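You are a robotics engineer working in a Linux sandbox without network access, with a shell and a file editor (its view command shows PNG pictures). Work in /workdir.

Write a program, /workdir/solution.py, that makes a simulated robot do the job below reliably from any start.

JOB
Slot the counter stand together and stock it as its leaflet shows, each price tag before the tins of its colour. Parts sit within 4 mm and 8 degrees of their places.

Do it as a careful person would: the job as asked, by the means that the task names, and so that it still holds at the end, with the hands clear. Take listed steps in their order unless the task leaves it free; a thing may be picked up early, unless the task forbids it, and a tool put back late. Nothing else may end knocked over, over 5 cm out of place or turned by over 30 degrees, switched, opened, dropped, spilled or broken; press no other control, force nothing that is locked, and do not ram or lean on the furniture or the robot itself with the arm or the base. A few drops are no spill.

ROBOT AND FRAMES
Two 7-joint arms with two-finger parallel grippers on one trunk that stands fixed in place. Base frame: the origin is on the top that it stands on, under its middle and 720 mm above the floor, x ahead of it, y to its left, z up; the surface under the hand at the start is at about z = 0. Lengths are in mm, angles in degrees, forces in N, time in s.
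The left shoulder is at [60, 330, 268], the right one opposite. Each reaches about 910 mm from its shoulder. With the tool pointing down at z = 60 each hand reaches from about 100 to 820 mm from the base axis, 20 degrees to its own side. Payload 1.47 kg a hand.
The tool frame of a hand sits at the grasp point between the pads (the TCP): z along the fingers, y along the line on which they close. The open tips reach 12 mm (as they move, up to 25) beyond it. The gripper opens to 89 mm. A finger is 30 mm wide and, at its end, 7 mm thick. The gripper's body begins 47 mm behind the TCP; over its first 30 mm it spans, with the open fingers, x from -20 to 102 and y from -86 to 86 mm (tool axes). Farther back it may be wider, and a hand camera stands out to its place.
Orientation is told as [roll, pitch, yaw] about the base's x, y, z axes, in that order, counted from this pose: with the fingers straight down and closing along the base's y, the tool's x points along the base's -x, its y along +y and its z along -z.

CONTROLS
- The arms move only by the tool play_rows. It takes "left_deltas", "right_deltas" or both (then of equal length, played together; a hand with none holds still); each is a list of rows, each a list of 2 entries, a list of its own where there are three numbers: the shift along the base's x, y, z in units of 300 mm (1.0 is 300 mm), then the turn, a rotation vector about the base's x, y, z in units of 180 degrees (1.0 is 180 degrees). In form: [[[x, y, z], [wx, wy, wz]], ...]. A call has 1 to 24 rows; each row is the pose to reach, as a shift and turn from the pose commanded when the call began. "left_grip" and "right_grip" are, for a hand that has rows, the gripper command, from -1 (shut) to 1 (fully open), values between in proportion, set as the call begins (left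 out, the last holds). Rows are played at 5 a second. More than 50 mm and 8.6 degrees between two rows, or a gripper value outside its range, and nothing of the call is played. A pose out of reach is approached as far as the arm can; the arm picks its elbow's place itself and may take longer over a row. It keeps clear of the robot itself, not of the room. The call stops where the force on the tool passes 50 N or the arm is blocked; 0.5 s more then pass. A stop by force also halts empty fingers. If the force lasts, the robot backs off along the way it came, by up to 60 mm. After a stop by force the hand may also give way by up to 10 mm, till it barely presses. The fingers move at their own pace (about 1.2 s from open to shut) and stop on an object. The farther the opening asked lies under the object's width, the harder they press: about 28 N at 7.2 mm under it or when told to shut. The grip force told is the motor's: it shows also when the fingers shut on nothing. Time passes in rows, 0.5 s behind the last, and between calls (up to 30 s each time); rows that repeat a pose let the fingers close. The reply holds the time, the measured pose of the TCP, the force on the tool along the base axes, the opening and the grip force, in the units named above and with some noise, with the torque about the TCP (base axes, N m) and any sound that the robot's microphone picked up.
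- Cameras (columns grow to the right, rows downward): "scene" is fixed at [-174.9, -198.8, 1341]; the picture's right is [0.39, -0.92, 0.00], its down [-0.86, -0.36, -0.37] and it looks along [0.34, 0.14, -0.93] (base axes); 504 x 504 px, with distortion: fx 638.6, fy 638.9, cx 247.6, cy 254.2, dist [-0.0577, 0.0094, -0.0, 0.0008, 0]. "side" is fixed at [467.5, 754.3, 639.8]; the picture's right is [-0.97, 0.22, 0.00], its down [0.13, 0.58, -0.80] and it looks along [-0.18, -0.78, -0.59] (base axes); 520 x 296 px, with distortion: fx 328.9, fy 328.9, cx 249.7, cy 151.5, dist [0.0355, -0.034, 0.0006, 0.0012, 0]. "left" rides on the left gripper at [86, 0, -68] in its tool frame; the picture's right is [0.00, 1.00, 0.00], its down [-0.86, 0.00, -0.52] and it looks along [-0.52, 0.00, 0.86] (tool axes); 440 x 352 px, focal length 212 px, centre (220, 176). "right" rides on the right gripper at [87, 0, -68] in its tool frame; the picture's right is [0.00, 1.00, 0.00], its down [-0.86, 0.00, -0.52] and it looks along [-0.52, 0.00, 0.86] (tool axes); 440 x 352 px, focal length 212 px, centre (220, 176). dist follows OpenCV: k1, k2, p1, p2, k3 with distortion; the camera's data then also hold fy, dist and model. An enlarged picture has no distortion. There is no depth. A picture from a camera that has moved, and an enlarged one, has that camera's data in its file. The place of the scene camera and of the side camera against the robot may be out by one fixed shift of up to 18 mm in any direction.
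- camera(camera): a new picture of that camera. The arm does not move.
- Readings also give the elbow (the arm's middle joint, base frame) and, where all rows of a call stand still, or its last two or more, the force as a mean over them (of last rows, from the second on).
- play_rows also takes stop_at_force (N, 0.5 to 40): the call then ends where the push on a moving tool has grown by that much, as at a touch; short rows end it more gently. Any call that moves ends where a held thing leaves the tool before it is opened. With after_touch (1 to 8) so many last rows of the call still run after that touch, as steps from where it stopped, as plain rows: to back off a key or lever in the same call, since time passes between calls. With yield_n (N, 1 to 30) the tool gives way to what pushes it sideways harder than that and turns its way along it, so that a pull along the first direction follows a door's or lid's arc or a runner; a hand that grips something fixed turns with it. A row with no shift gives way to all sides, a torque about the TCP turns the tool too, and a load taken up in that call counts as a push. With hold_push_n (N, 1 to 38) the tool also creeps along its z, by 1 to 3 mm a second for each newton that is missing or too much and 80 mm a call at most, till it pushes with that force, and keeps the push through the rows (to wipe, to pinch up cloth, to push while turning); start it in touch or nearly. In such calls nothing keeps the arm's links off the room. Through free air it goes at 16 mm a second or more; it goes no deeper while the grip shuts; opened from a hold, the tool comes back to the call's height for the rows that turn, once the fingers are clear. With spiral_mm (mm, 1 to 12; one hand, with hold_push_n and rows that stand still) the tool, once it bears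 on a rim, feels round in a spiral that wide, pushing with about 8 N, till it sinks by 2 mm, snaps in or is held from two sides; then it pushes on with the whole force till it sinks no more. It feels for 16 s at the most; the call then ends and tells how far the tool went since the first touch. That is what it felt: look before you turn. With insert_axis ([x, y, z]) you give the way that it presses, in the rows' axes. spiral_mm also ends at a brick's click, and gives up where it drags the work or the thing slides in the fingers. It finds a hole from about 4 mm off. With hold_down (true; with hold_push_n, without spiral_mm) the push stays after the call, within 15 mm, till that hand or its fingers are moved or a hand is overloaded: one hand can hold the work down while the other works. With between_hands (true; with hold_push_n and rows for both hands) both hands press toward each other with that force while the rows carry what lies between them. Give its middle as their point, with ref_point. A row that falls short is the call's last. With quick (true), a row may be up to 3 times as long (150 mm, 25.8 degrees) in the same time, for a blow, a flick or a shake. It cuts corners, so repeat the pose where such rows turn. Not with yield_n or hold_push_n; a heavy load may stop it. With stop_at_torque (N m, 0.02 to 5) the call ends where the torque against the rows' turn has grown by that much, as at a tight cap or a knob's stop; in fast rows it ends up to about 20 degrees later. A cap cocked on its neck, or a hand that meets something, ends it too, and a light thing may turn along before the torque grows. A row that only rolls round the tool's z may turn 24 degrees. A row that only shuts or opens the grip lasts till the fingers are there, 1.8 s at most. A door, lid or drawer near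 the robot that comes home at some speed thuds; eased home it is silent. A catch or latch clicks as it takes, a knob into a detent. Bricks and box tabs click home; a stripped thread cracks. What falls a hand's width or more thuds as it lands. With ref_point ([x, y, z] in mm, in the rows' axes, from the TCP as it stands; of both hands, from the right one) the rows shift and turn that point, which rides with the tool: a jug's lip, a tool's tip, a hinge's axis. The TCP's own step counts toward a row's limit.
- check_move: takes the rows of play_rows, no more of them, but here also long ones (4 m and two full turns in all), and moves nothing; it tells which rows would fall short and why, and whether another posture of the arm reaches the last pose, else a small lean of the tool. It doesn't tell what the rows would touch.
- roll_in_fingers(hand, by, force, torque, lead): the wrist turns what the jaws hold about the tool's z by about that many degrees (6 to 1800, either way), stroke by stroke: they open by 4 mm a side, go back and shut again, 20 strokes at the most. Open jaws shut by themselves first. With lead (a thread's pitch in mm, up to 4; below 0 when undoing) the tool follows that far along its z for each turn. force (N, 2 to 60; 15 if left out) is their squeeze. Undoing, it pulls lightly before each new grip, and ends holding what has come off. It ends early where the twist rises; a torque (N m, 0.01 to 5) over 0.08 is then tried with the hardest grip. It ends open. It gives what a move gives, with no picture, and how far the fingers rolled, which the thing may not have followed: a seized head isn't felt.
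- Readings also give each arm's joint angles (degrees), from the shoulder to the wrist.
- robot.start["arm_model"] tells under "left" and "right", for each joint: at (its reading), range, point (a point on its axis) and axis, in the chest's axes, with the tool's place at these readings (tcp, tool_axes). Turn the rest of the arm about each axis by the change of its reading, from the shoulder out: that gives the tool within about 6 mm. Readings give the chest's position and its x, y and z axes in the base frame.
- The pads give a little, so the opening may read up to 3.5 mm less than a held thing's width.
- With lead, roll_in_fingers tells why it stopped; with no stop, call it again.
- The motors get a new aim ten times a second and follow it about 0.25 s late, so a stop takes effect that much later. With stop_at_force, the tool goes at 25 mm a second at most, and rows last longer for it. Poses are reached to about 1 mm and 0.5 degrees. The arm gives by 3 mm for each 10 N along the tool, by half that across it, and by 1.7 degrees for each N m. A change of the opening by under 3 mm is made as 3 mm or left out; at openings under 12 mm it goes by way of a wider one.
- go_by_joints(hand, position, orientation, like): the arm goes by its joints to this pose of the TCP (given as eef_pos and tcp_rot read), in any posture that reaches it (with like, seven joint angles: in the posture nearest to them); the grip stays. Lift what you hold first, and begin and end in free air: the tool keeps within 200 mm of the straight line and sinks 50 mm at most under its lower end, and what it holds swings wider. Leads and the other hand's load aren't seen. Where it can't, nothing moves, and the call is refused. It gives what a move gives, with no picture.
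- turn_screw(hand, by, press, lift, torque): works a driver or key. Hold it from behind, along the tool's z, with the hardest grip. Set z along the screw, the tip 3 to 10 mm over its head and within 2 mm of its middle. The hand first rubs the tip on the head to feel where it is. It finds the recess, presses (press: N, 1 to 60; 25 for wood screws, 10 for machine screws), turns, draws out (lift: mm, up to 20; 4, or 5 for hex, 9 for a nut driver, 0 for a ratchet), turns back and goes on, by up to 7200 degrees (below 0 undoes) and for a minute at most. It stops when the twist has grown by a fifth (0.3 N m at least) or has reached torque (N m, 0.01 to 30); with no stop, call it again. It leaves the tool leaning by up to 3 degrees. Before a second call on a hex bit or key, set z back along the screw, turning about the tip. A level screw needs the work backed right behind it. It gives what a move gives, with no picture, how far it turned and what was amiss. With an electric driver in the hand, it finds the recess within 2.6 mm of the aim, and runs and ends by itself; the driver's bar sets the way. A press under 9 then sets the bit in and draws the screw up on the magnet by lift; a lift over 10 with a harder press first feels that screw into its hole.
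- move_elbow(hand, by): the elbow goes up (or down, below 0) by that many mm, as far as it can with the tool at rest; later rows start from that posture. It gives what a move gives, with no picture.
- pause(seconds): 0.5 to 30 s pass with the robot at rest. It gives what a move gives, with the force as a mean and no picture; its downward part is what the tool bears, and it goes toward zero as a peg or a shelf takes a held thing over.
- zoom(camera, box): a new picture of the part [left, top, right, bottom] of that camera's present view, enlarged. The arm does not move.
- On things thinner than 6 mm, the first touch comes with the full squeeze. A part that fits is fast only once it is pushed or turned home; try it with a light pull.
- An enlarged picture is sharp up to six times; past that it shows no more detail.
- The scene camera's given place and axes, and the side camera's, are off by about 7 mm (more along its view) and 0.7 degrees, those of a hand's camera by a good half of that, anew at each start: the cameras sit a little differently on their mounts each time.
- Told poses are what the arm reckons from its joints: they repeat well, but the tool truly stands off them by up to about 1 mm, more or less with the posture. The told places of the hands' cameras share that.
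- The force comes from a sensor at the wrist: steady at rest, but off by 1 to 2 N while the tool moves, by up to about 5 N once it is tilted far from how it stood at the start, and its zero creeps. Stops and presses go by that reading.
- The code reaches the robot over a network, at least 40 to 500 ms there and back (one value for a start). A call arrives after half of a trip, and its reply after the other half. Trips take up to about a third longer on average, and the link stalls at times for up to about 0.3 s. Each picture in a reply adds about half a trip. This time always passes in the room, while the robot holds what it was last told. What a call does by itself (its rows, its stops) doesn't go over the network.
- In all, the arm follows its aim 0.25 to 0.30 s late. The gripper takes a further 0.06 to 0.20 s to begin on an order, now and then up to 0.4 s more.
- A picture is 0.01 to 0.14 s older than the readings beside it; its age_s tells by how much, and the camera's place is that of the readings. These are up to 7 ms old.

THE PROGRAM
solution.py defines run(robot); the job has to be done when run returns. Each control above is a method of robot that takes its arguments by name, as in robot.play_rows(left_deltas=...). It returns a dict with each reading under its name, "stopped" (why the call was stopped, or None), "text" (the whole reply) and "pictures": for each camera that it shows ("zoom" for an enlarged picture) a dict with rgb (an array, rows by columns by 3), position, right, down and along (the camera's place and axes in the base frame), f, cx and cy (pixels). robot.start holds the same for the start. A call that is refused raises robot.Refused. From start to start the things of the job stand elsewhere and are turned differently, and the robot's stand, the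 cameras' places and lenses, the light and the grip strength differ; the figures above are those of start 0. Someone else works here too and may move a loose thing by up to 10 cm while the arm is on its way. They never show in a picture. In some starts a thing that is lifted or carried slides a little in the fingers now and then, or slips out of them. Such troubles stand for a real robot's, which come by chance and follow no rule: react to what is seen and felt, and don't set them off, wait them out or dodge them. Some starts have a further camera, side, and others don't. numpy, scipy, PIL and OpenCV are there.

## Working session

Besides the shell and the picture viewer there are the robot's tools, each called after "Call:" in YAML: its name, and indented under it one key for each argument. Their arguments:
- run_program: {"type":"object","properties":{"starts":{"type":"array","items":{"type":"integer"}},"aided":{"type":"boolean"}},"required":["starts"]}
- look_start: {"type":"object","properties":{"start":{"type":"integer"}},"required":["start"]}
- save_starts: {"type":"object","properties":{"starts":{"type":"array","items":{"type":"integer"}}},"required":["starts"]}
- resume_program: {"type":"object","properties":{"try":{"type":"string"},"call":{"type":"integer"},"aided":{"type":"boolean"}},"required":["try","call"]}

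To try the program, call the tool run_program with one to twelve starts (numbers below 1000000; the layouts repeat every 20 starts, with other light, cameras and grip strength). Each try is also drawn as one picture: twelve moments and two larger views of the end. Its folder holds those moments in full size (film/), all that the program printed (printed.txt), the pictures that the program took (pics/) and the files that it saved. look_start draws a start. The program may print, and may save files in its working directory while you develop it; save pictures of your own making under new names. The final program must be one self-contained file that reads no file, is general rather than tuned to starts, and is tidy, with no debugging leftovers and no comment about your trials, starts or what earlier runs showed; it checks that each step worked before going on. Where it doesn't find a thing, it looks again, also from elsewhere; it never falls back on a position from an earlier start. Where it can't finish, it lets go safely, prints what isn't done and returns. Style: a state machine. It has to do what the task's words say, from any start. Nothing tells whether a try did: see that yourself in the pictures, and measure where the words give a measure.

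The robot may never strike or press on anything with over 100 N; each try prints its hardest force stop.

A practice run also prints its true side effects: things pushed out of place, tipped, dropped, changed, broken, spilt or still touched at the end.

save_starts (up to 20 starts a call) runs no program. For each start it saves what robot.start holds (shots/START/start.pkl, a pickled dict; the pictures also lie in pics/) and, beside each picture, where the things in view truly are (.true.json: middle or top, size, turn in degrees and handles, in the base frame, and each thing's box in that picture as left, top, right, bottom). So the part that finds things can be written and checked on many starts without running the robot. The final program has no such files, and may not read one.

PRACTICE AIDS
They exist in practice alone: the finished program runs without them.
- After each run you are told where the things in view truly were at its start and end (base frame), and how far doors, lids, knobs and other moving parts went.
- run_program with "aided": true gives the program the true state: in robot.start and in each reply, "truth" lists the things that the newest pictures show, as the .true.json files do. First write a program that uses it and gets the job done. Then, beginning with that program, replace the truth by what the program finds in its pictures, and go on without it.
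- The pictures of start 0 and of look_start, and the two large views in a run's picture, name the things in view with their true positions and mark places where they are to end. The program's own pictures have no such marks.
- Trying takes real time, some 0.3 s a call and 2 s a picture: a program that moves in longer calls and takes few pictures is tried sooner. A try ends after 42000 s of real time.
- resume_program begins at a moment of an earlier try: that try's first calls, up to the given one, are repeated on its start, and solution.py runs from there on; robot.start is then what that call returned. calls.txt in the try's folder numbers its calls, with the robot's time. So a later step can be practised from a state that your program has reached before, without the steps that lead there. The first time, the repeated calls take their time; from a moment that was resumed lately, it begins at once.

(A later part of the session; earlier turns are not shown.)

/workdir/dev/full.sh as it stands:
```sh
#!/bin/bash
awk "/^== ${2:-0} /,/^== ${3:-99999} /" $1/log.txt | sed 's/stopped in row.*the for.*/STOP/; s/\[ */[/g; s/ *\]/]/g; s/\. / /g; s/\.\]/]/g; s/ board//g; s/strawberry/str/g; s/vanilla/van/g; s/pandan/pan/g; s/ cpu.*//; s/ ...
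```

```bash
cd /workdir && dev/full.sh runs/014_start0 23 25; dev/full.sh runs/014_start0 35 37;  dev/full.sh runs/014_start0 103 107; grep zoom runs/014_start0/calls.txt | awk '$1>435 && $1<470 {print $1}' | tr '\n' ' '
```

```text
== 23 lower t 298.70 side
# 156 play l t 301.50 [378 -103.3 125.6] [-0.5 0.3 -177.7] F [-0.6 0.1 -0.1] gap 4.90 [52 19 2 109 -2 51 57] 
# 157 play l t 304.70 [377.7 -104.3 107.8] [-0.2 0.3 -177.9] F [-3.3 3.6 12.3] gap 5.20 [52 21 2 110 -2 49 57] 
!! SETBACK the side did not go home
== 24 recover t 304.70 side
# 158 play l t 306.90 [376.8 -104.1 180.2] [0 0.4 -178] F [-0.4 0.2 -0.9] gap 5.20 [51 15 3 106 -1 59 57] 
== 25 carry t 306.90 side
== 35 lower t 341.30 side
# 181 play l t 346.50 [377.5 -102.9 125.2] [-0.4 0.1 -177.8] F [-0.6 0.1 -0.3] gap 4.90 [52 19 2 109 -1 52 57] 
# 182 play l t 349.90 [378 -104.2 107.7] [-0.5 0 -177.9] F [-2 -0.5 1.1] gap 5.20 [52 21 2 110 -1 49 57] STOP
# 183 play l t 350.70 [378.2 -104.1 107.8] [-0.5 -0.1 -177.9] F [-2.5 -0.9 0.8] gap 5.20 [52 21 2 110 -1 49 57] 
depth -1.08
== 36 release t 350.70 side
# 184 play l t 351.70 [379.1 -103.7 107.7] [-0.3 0.3 -178.2] F [-0.7 0.1 -0.1] gap 12.90 [52 21 2 110 -2 49 57] 
# 185 play l t 353.50 [378.8 -103.7 153] [-0.3 0.3 -178.2] F [-0.4 -0.1 -0.1] gap 12.90 [52 17 2 108 -1 55 57] 
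== 37 check t 353.50 side
== 103 grasp t 799.00 pan tin
# 437 play l t 800.30 [282.1 -348.3 142.7] [0.3 9.3 -180] F [-0.3 0.1 0.8] gap 48.60 [75 57 0 46 -9 74 77] 
# 438 play l t 803.30 [282.2 -349.1 98.4] [-0.1 9.1 180] F [-0.5 -0.2 0.2] gap 48.60 [74 59 0 49 -9 70 78] 
# 439 play l t 805.00 [282.6 -348.9 98.6] [0 8.8 179.9] F [-0.1 0 0.2] gap 44.80 [74 59 0 49 -9 70 77] 
# 440 play l t 807.00 [282.6 -348.9 128.5] [0 8.8 179.9] F [-0.5 0.1 -0.9] gap 44.80 [74 58 0 46 -9 74 77] 
# 441 play l t 808.00 [281.9 -349 153.2] [0 8.8 179.9] F [-0.2 -0.1 -0.9] gap 44.80 [74 58 0 42 -9 78 76] 
== 104 carry t 808.00 pan tin
# 442 go_b l t 810.10 [218.4 -173.9 374.3] [0.1 4.7 -178.4] F [-0.3 -0.2 -1] gap 44.80 [73 10 2 81 -5 88 77] 
# 443 go_b l t 811.80 [130.5 74.8 408.8] [-0.1 0 -178.4] F [-0.4 -0.4 -0.8] gap 44.80 [72 -38 1 120 1 98 75] 
# 444 go_b l t 813.90 [347.8 0.3 329.9] [-0.2 8.6 -177.9] F [-0.3 -0.2 -0.8] gap 44.80 [51 -12 1 115 -7 73 56] 
== 105 aim t 813.90 pan tin
# 446 play l t 819.60 [348.9 -0.2 221.7] [0 9.2 -177.8] F [-0.5 0 -0.7] gap 44.80 [50 -9 2 130 -9 54 59] 
# 447 play l t 823.50 [349.8 0.1 158.4] [0 9.2 -177.8] F [-0.5 -0.2 -0.7] gap 44.80 [49 -4 3 135 -10 44 61] 
# 449 go_b r t 828.20 [258 -151.9 408.7] [0.1 0.1 -61.8] F [-0.1 0.1 0.3] gap 49.70 [42 -38 0 120 0 98 -76] 
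# 450 go_b r t 829.90 [190.3 -47.3 310.9] [37.9 -4.4 -53.9] F [0.5 0.1 0.9] gap 49.70 [82 -57 1 158 -34 59 -32] 
 gauge pan tin 0.58 [-0.4 4.9 -1.8 0.3 0.3 0.2] [86 89 71]
 gauge pan tin 0.39 [0.2 -1.4 1 -0.9 0 -0.1] [56 82 100]
hold err [-0.5 4.4 -1.3 0.1 0.3 0.2]
== 106 lower t 829.90 pan tin
# 452 play l t 832.00 [344.9 -0.6 155.8] [0.2 8.7 -177.9] F [-0.4 -0.1 -0.5] gap 44.80 [49 -4 3 136 -10 43 61] 
# 453 play l t 832.80 [345.8 0.9 154.2] [0.2 8.7 -177.8] F [-0.4 -0.2 -0.7] gap 44.80 [49 -4 3 136 -10 43 61] 
# 454 play l t 833.60 [344 0.4 155.3] [0.6 8.9 -178.2] F [-0.5 0 -0.9] gap 44.80 [49 -5 3 137 -10 43 60] 
# 455 play l t 836.20 [346.2 -0.1 139.8] [0.1 8.9 -178.4] F [-0.2 1.7 5.5] gap 44.80 [49 -2 3 137 -11 40 61] 
!! SETBACK the pan tin did not go home
== 107 recover t 836.20 pan tin
436 445 448 451 458 461 462 468 469 
```

```bash
cd /workdir && ls && wc -l src/*.py && cat src/10_geometry.py src/20_models.py src/30_kinematics.py
```

```text
dev
my
pics
runs
shots
solution.py
src
start0
   223 src/10_geometry.py
   172 src/20_models.py
   122 src/30_kinematics.py
   323 src/40_vision.py
   268 src/50_arm.py
   110 src/60_cell.py
    38 src/65_seats.py
   123 src/70_grips.py
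   390 src/80_layout.py
    94 src/85_planner.py
   281 src/90_job.py
  2144 total
"""Slot the counter stand together and stock it as its leaflet shows.

The program keeps a 3-D model of the table top, which it fits to the edges and
colours in its pictures, and plans every grip and arm move against that model.
A state machine (class Job, at the end) takes the parts in the leaflet's order.
Lengths are in mm, angles in degrees, forces in N; poses are 4 x 4 matrices.
"""
import itertools
from contextlib import suppress
from dataclasses import dataclass
from enum import Enum
from functools import cached_property, lru_cache

import cv2
import numpy as np
from scipy.optimize import least_squares
from scipy.spatial import ConvexHull
from scipy.spatial.transform import Rotation

# ---------------------------------------------------------------- geometry

X, Y, Z = np.eye(3)


def pose_of(shift=(0, 0, 0), turn=(0, 0, 0)):
    """Pose(s) from shift(s) and rotation vector(s)."""
    shift, turn = np.broadcast_arrays(np.asarray(shift, float), np.asarray(turn, float))
    pose = np.zeros(shift.shape[:-1] + (4, 4))
    axes = Rotation.from_rotvec(turn.reshape(-1, 3).copy(), degrees=True).as_matrix()
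    pose[..., :3, :3] = axes.reshape(shift.shape[:-1] + (3, 3))
    pose[..., :3, 3] = shift
    pose[..., 3, 3] = 1
    return pose


def yaws(*values):
    return pose_of(turn=np.outer(np.concatenate(values), Z))


def frame(origin, y_axis, z_axis):
    """Pose with the given z axis, and its y axis as near as can be to the given one."""
    z_axis = unit(z_axis)
    x_axis = unit(np.cross(y_axis, z_axis))
    pose = np.eye(4)
    pose[:3] = np.column_stack([x_axis, np.cross(z_axis, x_axis), z_axis, origin])
    return pose


def turn_of(pose):
    return Rotation.from_matrix(pose[..., :3, :3]).as_rotvec(degrees=True)


def heading(pose):
    return np.degrees(np.arctan2(pose[1, 0], pose[0, 0]))


def moved(pose, shift):
    """The pose shifted along the base's axes."""
    return pose_of(shift) @ pose


def apart(first, second):
    """Distance and angle between two poses."""
    step = inv(first) @ second
    return norm(step[..., :3, 3]), norm(turn_of(step))


def apply(pose, points):
    """Points carried by one pose, or by each of many."""
    return np.asarray(points) @ np.swapaxes(pose[..., :3, :3], -1, -2) + (
        pose[:3, 3] if pose.ndim == 2 else pose[..., None, :3, 3])


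def inv(pose):
    return np.linalg.inv(pose)


def norm(vectors):
    return np.linalg.norm(vectors, axis=-1)


def unit(vectors):
    return np.asarray(vectors) / np.maximum(norm(vectors), 1e-9)[..., None]


def angle(first, second):
    return np.degrees(np.arccos(np.clip(np.sum(unit(first) * unit(second), -1), -1, 1)))


def grid(*values):
    """All combinations of the values, one to a row."""
    return np.stack(np.meshgrid(*values, indexing="ij"), -1).reshape(-1, len(values)).astype(float)


def span(reach, step):
    """Values from -reach to reach, with 0 among them."""
    count = int(np.ceil(reach / step))
    return np.linspace(-reach, reach, 2 * count + 1)


class Solid:
    """A convex piece of a shape, given by its corners."""

    def __init__(self, corners):
        self.corners = np.asarray(corners, float)
        self.planes = np.unique(ConvexHull(self.corners).equations.round(5) + 0.0, axis=0)

    def heights(self, points):
        return points @ self.planes[:, :3].T + self.planes[:, 3]

    def distance(self, points):
        over = self.heights(points)
        return norm(np.maximum(over, 0)) + np.minimum(over.max(-1), 0)

    def lines(self):
        on = np.abs(self.heights(self.corners)) < 0.02
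        return [self.corners[[i, j]] for i, j in itertools.combinations(range(len(on)), 2)
                if (on[i] & on[j]).sum() >= 2]

    def hides(self, eye, points, grown):
        """Whether the solid, grown by so much, lies between the eye and each point."""
        start, end = self.heights(eye) - grown, self.heights(points) - grown
        with np.errstate(divide="ignore", invalid="ignore"):
            crossing = start / (start - end)
        enter = np.where(start > 0, crossing, 0).max(-1)
        leave = np.where(end > 0, crossing, 1).min(-1)
        return (enter < leave) & ~((start > 0) & (end > 0)).any(-1)

    def skin(self, step):
        """Points spread over the faces."""
        points = []
        for plane, height in zip(self.planes, self.heights(self.corners).T):
            ring = self.corners[np.abs(height) < 0.02]
            side = ring[1:][np.argmin(norm(ring[1:] - ring[0]))] - ring[0]
            face = frame(ring[0], side, plane[:3])
            flat = apply(inv(face), ring)
            low, size = flat.min(0), np.ptp(flat, axis=0)
            counts = np.maximum(np.round(size / step), 1)
            spots = apply(face, low + size * (grid(*map(np.arange, counts)) + 0.5) / counts)
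            points.append(spots[self.heights(spots).max(-1) < 0.05])
        return np.vstack(points)


class Drum(Solid):
    """An upright cylinder."""

    def __init__(self, radius, low, high, x=0, y=0):
        super().__init__(np.vstack([circle(x, y, z, radius, 20)[:-1] for z in (low, high)]))
        self.middle, self.half = np.array([x, y, (low + high) / 2]), [radius, (high - low) / 2]

    def distance(self, points):
        points = points - self.middle
        over = np.stack([norm(points[..., :2]), np.abs(points[..., 2])], -1) - self.half
        return norm(np.maximum(over, 0)) + np.minimum(over.max(-1), 0)


def box(xs, ys, zs):
    return Solid(grid(xs, ys, zs))


def slab(outline, ys):
    """A convex outline in x and z, drawn out along y."""
    return Solid([(x, y, z) for x, z in outline for y in ys])


def circle(x, y, z, radius, count=36):
    turns = np.linspace(0, 2 * np.pi, count + 1)
    return np.column_stack([x + radius * np.cos(turns), y + radius * np.sin(turns), turns * 0 + z])


def dotted(lines, step):
    """Points along polylines, and the lines' directions there."""
    points, ways = [np.zeros((0, 3))], [np.zeros((0, 3))]
    for line in lines:
        line = np.asarray(line, float)
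        for start, end in zip(line[:-1], line[1:]):
            count = int(norm(end - start) / step + 0.6)
            points.append(start + np.outer((np.arange(count) + 0.5) / max(count, 1), end - start))
            ways.append(np.tile(unit(end - start), (count, 1)))
    return np.vstack(points), np.vstack(ways)


class Shape:
    """Solids (for sight lines and clearance) and the edges that show in a picture."""

    def __init__(self, solids, lines=(), step=4.0):
        self.solids, self.step = solids, step
        self.dots, self.ways = dotted(lines, step)
        self.corners = np.vstack([solid.corners for solid in solids])
        self.low, self.high = self.corners.min(0), self.corners.max(0)

    def edges(self, eye):
        return self.dots, self.ways

    @cached_property
    def skin(self):
        return np.vstack([solid.skin(2.5 * self.step) for solid in self.solids])

    @cached_property
    def feelers(self):
        """Points that stand for the shape when its clearance is reckoned."""
        lines = [line for solid in self.solids for line in solid.lines()]
        return np.vstack([self.corners, dotted(lines, 2 * self.step)[0], self.skin])

    def distance(self, points, within):
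        """Distance of each point from the shape; only a lower bound beyond `within`."""
        distance = np.maximum(self.low - points, points - self.high).max(-1)
        near = distance < within
        if near.any():
            distance[near] = np.min([solid.distance(points[near]) for solid in self.solids], 0)
        return distance

    def hides(self, eye, points, grown):
        hidden = np.zeros(len(points), bool)
        rays = unit(points - eye)
        miss = norm(np.cross((self.low + self.high) / 2 - eye, rays))
        near = miss < norm(self.high - self.low) / 2 + grown + 1
        if near.any():
            hidden[near] = np.any([solid.hides(eye, points[near], grown)
                                   for solid in self.solids], 0)
        return hidden


# --------------------------------------------------------- shapes of things
# Loose parts have their origin in their middle, the other things under it.
# x runs along a thing, y from its front to its back, z upward.

FLAVOURS = ("strawberry", "pandan", "vanilla")
PLATE_TOP, STEP_TOP, GROOVE_FLOOR, GROOVE_TOP, RING_HEIGHT = 10.0, 45.0, 12.0, 24.0, 8.0
GROOVE_X, RING_X, RING_Y = 105.0, 62.0, 33.0
TIN_RADIUS, TIN_HEIGHT = 22.5, 95.0
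TAG_HALF, TAG_BRIDGE = np.array([22.0, 5.0, 13.5]), 5.0
RACK_TOP, RACK_PITCH, TRAY_TOP, RAIL_Y, RAIL_TOP = 8.0, 44.0, 4.0, -75.0, 34.0
SLOT_HALF, MOUTH_HALF, MOUTH_DEPTH = 2.9, 4.9, 3.5
SIDE_SLOTS = {"front": (-66, -23.5), "middle": (0, 2.5), "header": (66, 29)}  # x, z of the floor
SHEET = pose_of(2 * Z, 60 * X)
PLAN_VIEW, PLAN_SCALE = SHEET @ pose_of((100, 47, 0)), 0.392  # the leaflet's picture "from above"
CROSS_BOARDS = {"front": (40, 18), "middle": (47, 22), "header": (155, 38)}  # height, slot depth


def drawn_out(outline, half):
    """The edges of an outline in x and z that is drawn out along y."""
    closed = outline + outline[:1]
    return ([[(x, y, z) for x, z in closed] for y in (-half, half)]
            + [[(x, -half, z), (x, half, z)] for x, z in outline])


def slot(x, floor, rim):
    """The outline of a slot with a chamfered mouth; rim(x) is the board's edge."""
    inward = MOUTH_DEPTH * np.sign(floor - rim(x))
    left, right = ([(x + side * MOUTH_HALF, rim(x + side * MOUTH_HALF)),
                    (x + side * SLOT_HALF, rim(x + side * SLOT_HALF) + inward),
                    (x + side * SLOT_HALF, floor)] for side in (-1, 1))
    return left + right[::-1]


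def side_rim(x):
    return 23 + 0.425 * x


def side_board():
    outline = [(80, side_rim(80)), (80, -57), (-80, -57), (-80, side_rim(-80))]
    slots = [point for x, floor in SIDE_SLOTS.values() for point in slot(x, floor, side_rim)]
    return Shape([slab(outline, (-2.5, 2.5))], drawn_out(outline + slots, 2.5), step=3)


def cross_board(height, depth):
    half = height / 2
    outline = [(125, -half), (125, half), (-125, half), (-125, -half)]
    slots = [point for x in (-GROOVE_X, GROOVE_X) for point in slot(x, depth - half, lambda _: -half)]
    return Shape([slab(outline, (-2.5, 2.5))], drawn_out(outline + slots, 2.5), step=3)


def tag_shape():
    length, width, height = TAG_HALF
    outline = [(width, height), (-width, height)] + slot(0, height - TAG_BRIDGE, lambda _: -height)
    lines = [np.array(line)[:, [1, 0, 2]] for line in drawn_out(outline, length)]
    solids = [box((-length, length), (-width, width), (height - TAG_BRIDGE, height))]
    solids += [box((-length, length), (side * SLOT_HALF, side * width), (-height, height))
               for side in (-1, 1)]
    return Shape(solids, lines, step=1.6)


class TinShape(Shape):
    def __init__(self):
        half = TIN_HEIGHT / 2
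        super().__init__([Drum(TIN_RADIUS, -half, half)],
                         [circle(0, 0, z, TIN_RADIUS, 48) for z in (-half, half)], step=3)

    def edges(self, eye):
        """Its rims, and the two lines where its wall turns away from the eye."""
        spread = np.arccos(min(TIN_RADIUS / max(norm(eye[:2]), 1e-6), 1))
        turns = np.arctan2(eye[1], eye[0]) + np.array([-spread, spread] if spread > 0.3 else [])
        dots, ways = dotted([[(TIN_RADIUS * np.cos(turn), TIN_RADIUS * np.sin(turn), z)
                              for z in (self.low[2], self.high[2])] for turn in turns], 4)
        return np.vstack([self.dots, dots]), np.vstack([self.ways, ways])


def foot_shape():
    blocks = [box((-124.6, 124.6), (-87.6, 87.6), (0.4, PLATE_TOP - 0.4)),
              box((-91, 91), (7, 60), (PLATE_TOP, STEP_TOP))]
    for x in (-GROOVE_X, GROOVE_X):
        for side in (-1, 1):
            blocks += [box((x + side * 4.9, x + side * 6.9), (-80.8, 80.8), (PLATE_TOP, GROOVE_TOP)),
                       box((x - 6.9, x + 6.9), (side * 82.8, side * 85.8), (PLATE_TOP, GROOVE_TOP))]
    lines = [line for block in blocks for line in block.lines()]
    rings = []
    for x in (-RING_X, 0, RING_X):
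        for y, floor in ((-RING_Y, PLATE_TOP), (RING_Y, STEP_TOP)):
            rings.append(Drum(26.7, floor, floor + RING_HEIGHT, x, y))
            lines += [circle(x, y, floor + RING_HEIGHT, 26.7), circle(x, y, floor + RING_HEIGHT, 25.3),
                      circle(x, y, floor, 26.7)]
    return Shape(blocks + rings, lines)


def rack_shape():
    plate = box((-128, 128), (-105, 105), (0, RACK_TOP))
    holders = [box((-60, 60), (row * RACK_PITCH - 7, row * RACK_PITCH + 7), (RACK_TOP, 26))
               for row in range(-2, 3)]
    return Shape([plate] + holders, plate.lines(), step=5)


def tray_shape():
    rail = box((-114, 114), (RAIL_Y - 2.5, RAIL_Y + 2.5), (TRAY_TOP, RAIL_TOP))
    solids, lines = [box((-119, 119), (-99, 99), (0, TRAY_TOP)), rail], rail.lines()
    for side in (-1, 1):
        solids += [box((side * 115, side * 120), (-100, 100), (2, 10)),
                   box((-120, 120), (side * 95, side * 100), (2, 10))]
        for z in (2, 9):
            lines += [[(side * 120, -85, z), (side * 120, 85, z)],
                      [(-105, side * 100, z), (105, side * 100, z)]]
    return Shape(solids, lines, step=5)


def leaflet_shape():
    """A sloping sheet with ruled panels, from the middle of its lower edge."""
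    lines = [apply(SHEET, [(-210, y, 0), (210, y, 0)]) for y in (94, 182, 270, 304)]
    lines += [apply(SHEET, [(x, 94, 0), (x, 270, 0)]) for x in (-200, -100, 0, 100, 200)]
    lines += [apply(PLAN_VIEW, PLAN_SCALE * grid((-125, 125), (-88, 88), [0])[[0, 1, 3, 2, 0]])]
    corners = np.vstack([apply(SHEET, grid((-210, 210), (0, 304), [0])), grid((-210, 210), [193], [0])])
    return Shape([Solid(corners)], lines, step=6)


FOOT, RACK, TRAY = foot_shape(), rack_shape(), tray_shape()
SIDE, TAG, TIN = side_board(), tag_shape(), TinShape()
CROSS = {name: cross_board(*size) for name, size in CROSS_BOARDS.items()}
LEAFLET = leaflet_shape()
# Two stacked crates, from under their corner that is nearest to the stand, with the lower one's edges.
CRATES = Shape([box((-8, 600), (-8, 400), (0, 500))],
               [[(80, 42, 0), (330, 42, 0)], [(52, 70, 0), (52, 300, 0)],
                [(30, 0, 236), (300, 0, 236)], [(0, 30, 236), (0, 300, 236)]], step=20)
CARTON = Shape([box((425, 800), (-380, 0), (0, 460))])  # it stands beside the crates, in their frame
POLE = Shape([box((-95, 72), (-26, 26), (0, 145)), Drum(48, 0, 60), box((-55, 5), (-22, 22), (145, 740))])
HEAD = Shape([box((-130, 90), (-90, 90), (740, 1000))])
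# Where low things and tall things may stand, as long as they haven't been seen.
LOW_ZONE = Shape([box((90, 900), (-900, 900), (0, 170))])
TALL_ZONE = Shape([box((390, 900), (-900, 900), (0, 280)), box((380, 900), (-900, -120), (0, 490)),
                   box((40, 900), (-900, -600), (0, 450))])


class Body:
    """A thing in the model; once built into the stand, it goes with its `base`, the foot."""

    def __init__(self, name, shape, colour=None, pose=None):
        self.name, self.shape, self.colour = name, shape, colour
        self.base, self.own_pose = None, pose

    @property
    def pose(self):
        return self.own_pose if self.base is None else self.base.pose @ self.own_pose

    @pose.setter
    def pose(self, pose):
        self.own_pose = pose if self.base is None else inv(self.base.pose) @ pose

    def rest_on(self, base):
        pose, self.base = self.pose, base
        self.pose = pose

    @property
    def place(self):
        return self.pose[:3, 3]

    @property
    def corners(self):
        return apply(self.pose, self.shape.corners)

    def distance(self, points, within=60):
        return self.shape.distance(apply(inv(self.pose), points), within)

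    def hides(self, eye, points, grown):
        back = inv(self.pose)
        return self.shape.hides(apply(back, eye), apply(back, points), grown)


# -------------------------------------------------------------- kinematics

HANDS = ("left", "right")
SENSE = {"left": -1, "right": 1}
DOWN = np.diag([-1.0, 1, -1, 1])
UPPER_ARM, FOREARM, WRIST = (52.5, 0, 293), (-77.5, 0, 342.5), (-76, 0, 247)
JOINTS_LOW = np.array([-150, -100, -1, 35, -110, 18, -160])
JOINTS_HIGH = np.array([150, 100, 1, 174, 110, 150, 160])
FULL_GAP, SELF_MARGIN = 89.0, 10.0

# Balls (x, y, z, radius) that enclose the left arm's links; the right arm is its mirror image.
LINK_BALLS = {
    0: [(0, 0, -262, 66), (0, 0, -205, 52), (0, 0, -155, 52), (0, 0, -105, 58), (0, -45, -65, 58),
        (0, 0, 0, 60)],
    1: [(0, -72, 0, 62), (0, -68, 60, 52), (0, -55, 110, 54), (0, 0, 115, 58), (0, 0, 165, 54)],
    2: [(0, 0, 210, 54), (25, 0, 250, 56), (52, 0, 293, 58)],
    3: [(0, 65, 0, 56), (-35, 65, 35, 54), (-70, 50, 70, 52), (-77, 0, 75, 54), (-77, 0, 120, 48),
        (-77, 0, 165, 48)],
    4: [(0, 0, -135, 48), (0, 0, -105, 48), (0, 55, -75, 36), (0, 70, -40, 38), (0, 58, 0, 46)],
    5: [(0, 10, 0, 46), (0, -20, 0, 46), (-40, 0, -10, 50), (-76, 0, -35, 48), (-76, 0, 5, 46),
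        (-76, 0, 42, 46), (-76, 0, 82, 52)],
}


def shoulder(hand):
    return np.array([60, -330 * SENSE[hand], 268.0])


def link_poses(hand, joints):
    """Poses of the seven links for joint angles (..., 7); the last is the tool's."""
    joints = np.asarray(joints, float)
    origins = {0: shoulder(hand), 3: UPPER_ARM, 4: FOREARM, 6: WRIST}
    pose, poses = np.eye(4), []
    for index in range(7):
        axis = Y if index % 2 else SENSE[hand] * Z
        turn = joints[..., index, None] + (180 if index == 6 else 0)
        pose = pose @ pose_of(origins.get(index, (0, 0, 0)), turn * axis)
        poses.append(pose)
    return poses


def arm_balls(hand, joints):
    poses = link_poses(hand, joints)
    middles = [apply(poses[link], np.array(balls)[:, :3] * [1, -SENSE[hand], 1])
               for link, balls in LINK_BALLS.items()]
    return np.concatenate(middles, -2), np.vstack(list(LINK_BALLS.values()))[:, 3]


def posture(hand, tools):
    """Joint angles, with the elbow on top, for tool poses (n, 4, 4); NaN if out of range."""
    along = tools[:, :3, 2]
    hub = tools[:, :3, 3] - WRIST[2] * along - shoulder(hand)
    upper, fore = norm(UPPER_ARM), norm(FOREARM)
    upper_crook, fore_crook = (np.arctan2(link[0], link[2]) for link in (UPPER_ARM, FOREARM))
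    forward = unit(hub * [1, 1, 0])
    out = np.zeros_like(hub)
    for _ in range(25):
        out = unit(out + unit(forward - along * np.sum(forward * along, -1, keepdims=True)))
        wrist = hub + WRIST[0] * out
        reach = norm(wrist)
        swing = np.arctan2(wrist[:, 1], wrist[:, 0])
        rise = np.arccos(np.clip((upper**2 + reach**2 - fore**2) / (2 * upper * reach), -1, 1))
        fold = np.arccos(np.clip((reach**2 - upper**2 - fore**2) / (2 * upper * fore), -1, 1))
        lean = np.arccos(wrist[:, 2] / reach) - rise - upper_crook
        bend = fold + upper_crook - fore_crook
        axes = Rotation.from_euler("ZY", np.column_stack([swing, lean + bend])).as_matrix()
        forward = axes[:, :, 2]
    hand_axes = np.swapaxes(axes, 1, 2) @ tools[:, :3, :3]
    twist = np.arctan2(hand_axes[:, 1, 2], hand_axes[:, 0, 2])
    nod = np.arccos(np.clip(hand_axes[:, 2, 2], -1, 1))
    roll = np.arctan2(-hand_axes[:, 2, 1], hand_axes[:, 2, 0])
    sense = SENSE[hand]
    joints = np.degrees(np.column_stack(
        [sense * swing, lean, 0 * lean, bend, sense * twist, nod, sense * roll]))
    good = ((joints >= JOINTS_LOW) & (joints <= JOINTS_HIGH)).all(-1)
    good &= norm(link_poses(hand, joints)[-1][:, :3, 3] - tools[:, :3, 3]) < 1
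    joints[~good] = np.nan
    return joints


def tip_reach(gap):
    """How far the finger tips stand beyond the TCP at this opening."""
    return np.sqrt(54.7**2 - (gap / 2 - 9.5) ** 2) - 29.7


HOUSING = Shape([Solid(np.vstack([grid((-20, 31), (-46, 46), [-44]), grid((-23, 34), (-52, 52), [-58]),
                                  grid((-38, 38), (-46, 46), [-150])])),
                 box((-55, -28), (-18, 18), (-118, -78))], step=6)
CAMERA_CASE = Shape([slab([(72, -78), (95, -64), (108, -84), (85, -97)], (-15, 15)),
                     slab([(34, -112), (34, -124), (84, -92), (79, -82)], (-6, 6))], step=6)


@lru_cache(maxsize=None)
def fingers(gap):
    tip, inner = tip_reach(gap), gap / 2
    knuckle_y = np.interp(gap, (0, 45, 89), (51, 70, 85))
    knuckle_z = np.interp(gap, (0, 22, 67, 89), (-33, -37, -53, -63))
    plate = [(-16, tip - 39), (-16, tip - 3), (-13, tip), (13, tip), (16, tip - 3), (16, tip - 39)]
    joint = [(inner + 2, tip - 39), (inner + 15, tip - 40), (inner + 16, tip - 50),
             (inner / 2 + 22, -48), (inner / 2 + 8, -48)]
    knuckle = [(inner + 14, tip - 42), (knuckle_y, knuckle_z), (knuckle_y, knuckle_z - 6),
               (48, knuckle_z - 26), (inner + 14, -48)]
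    solids = []
    for side in (-1, 1):
        solids += [slab(plate, (side * inner, side * (inner + 6))),
                   box((-8.3, 8.3), (side * (inner + 6), side * (inner + 12.5)), (tip - 40, tip - 7.5)),
                   Solid([(x, side * y, z) for y, z in joint for x in (-16, 16)]),
                   Solid([(x, side * y, z) for y, z in knuckle for x in (-8, 8)])]
    return Shape(solids, step=2.5)


@lru_cache(maxsize=None)
def gripper_balls(gap):
    """Small balls that cover the gripper's surface."""
    middles, radii = [], []
    for shape, cell, radius in ((fingers(gap), 4, 0.5), (HOUSING, 9, 3), (CAMERA_CASE, 9, 4)):
        _, kept = np.unique(np.floor(shape.feelers / cell), axis=0, return_index=True)
        middles.append(shape.feelers[kept])
        radii.append(np.full(len(kept), radius))
    return np.vstack(middles), np.concatenate(radii)
```

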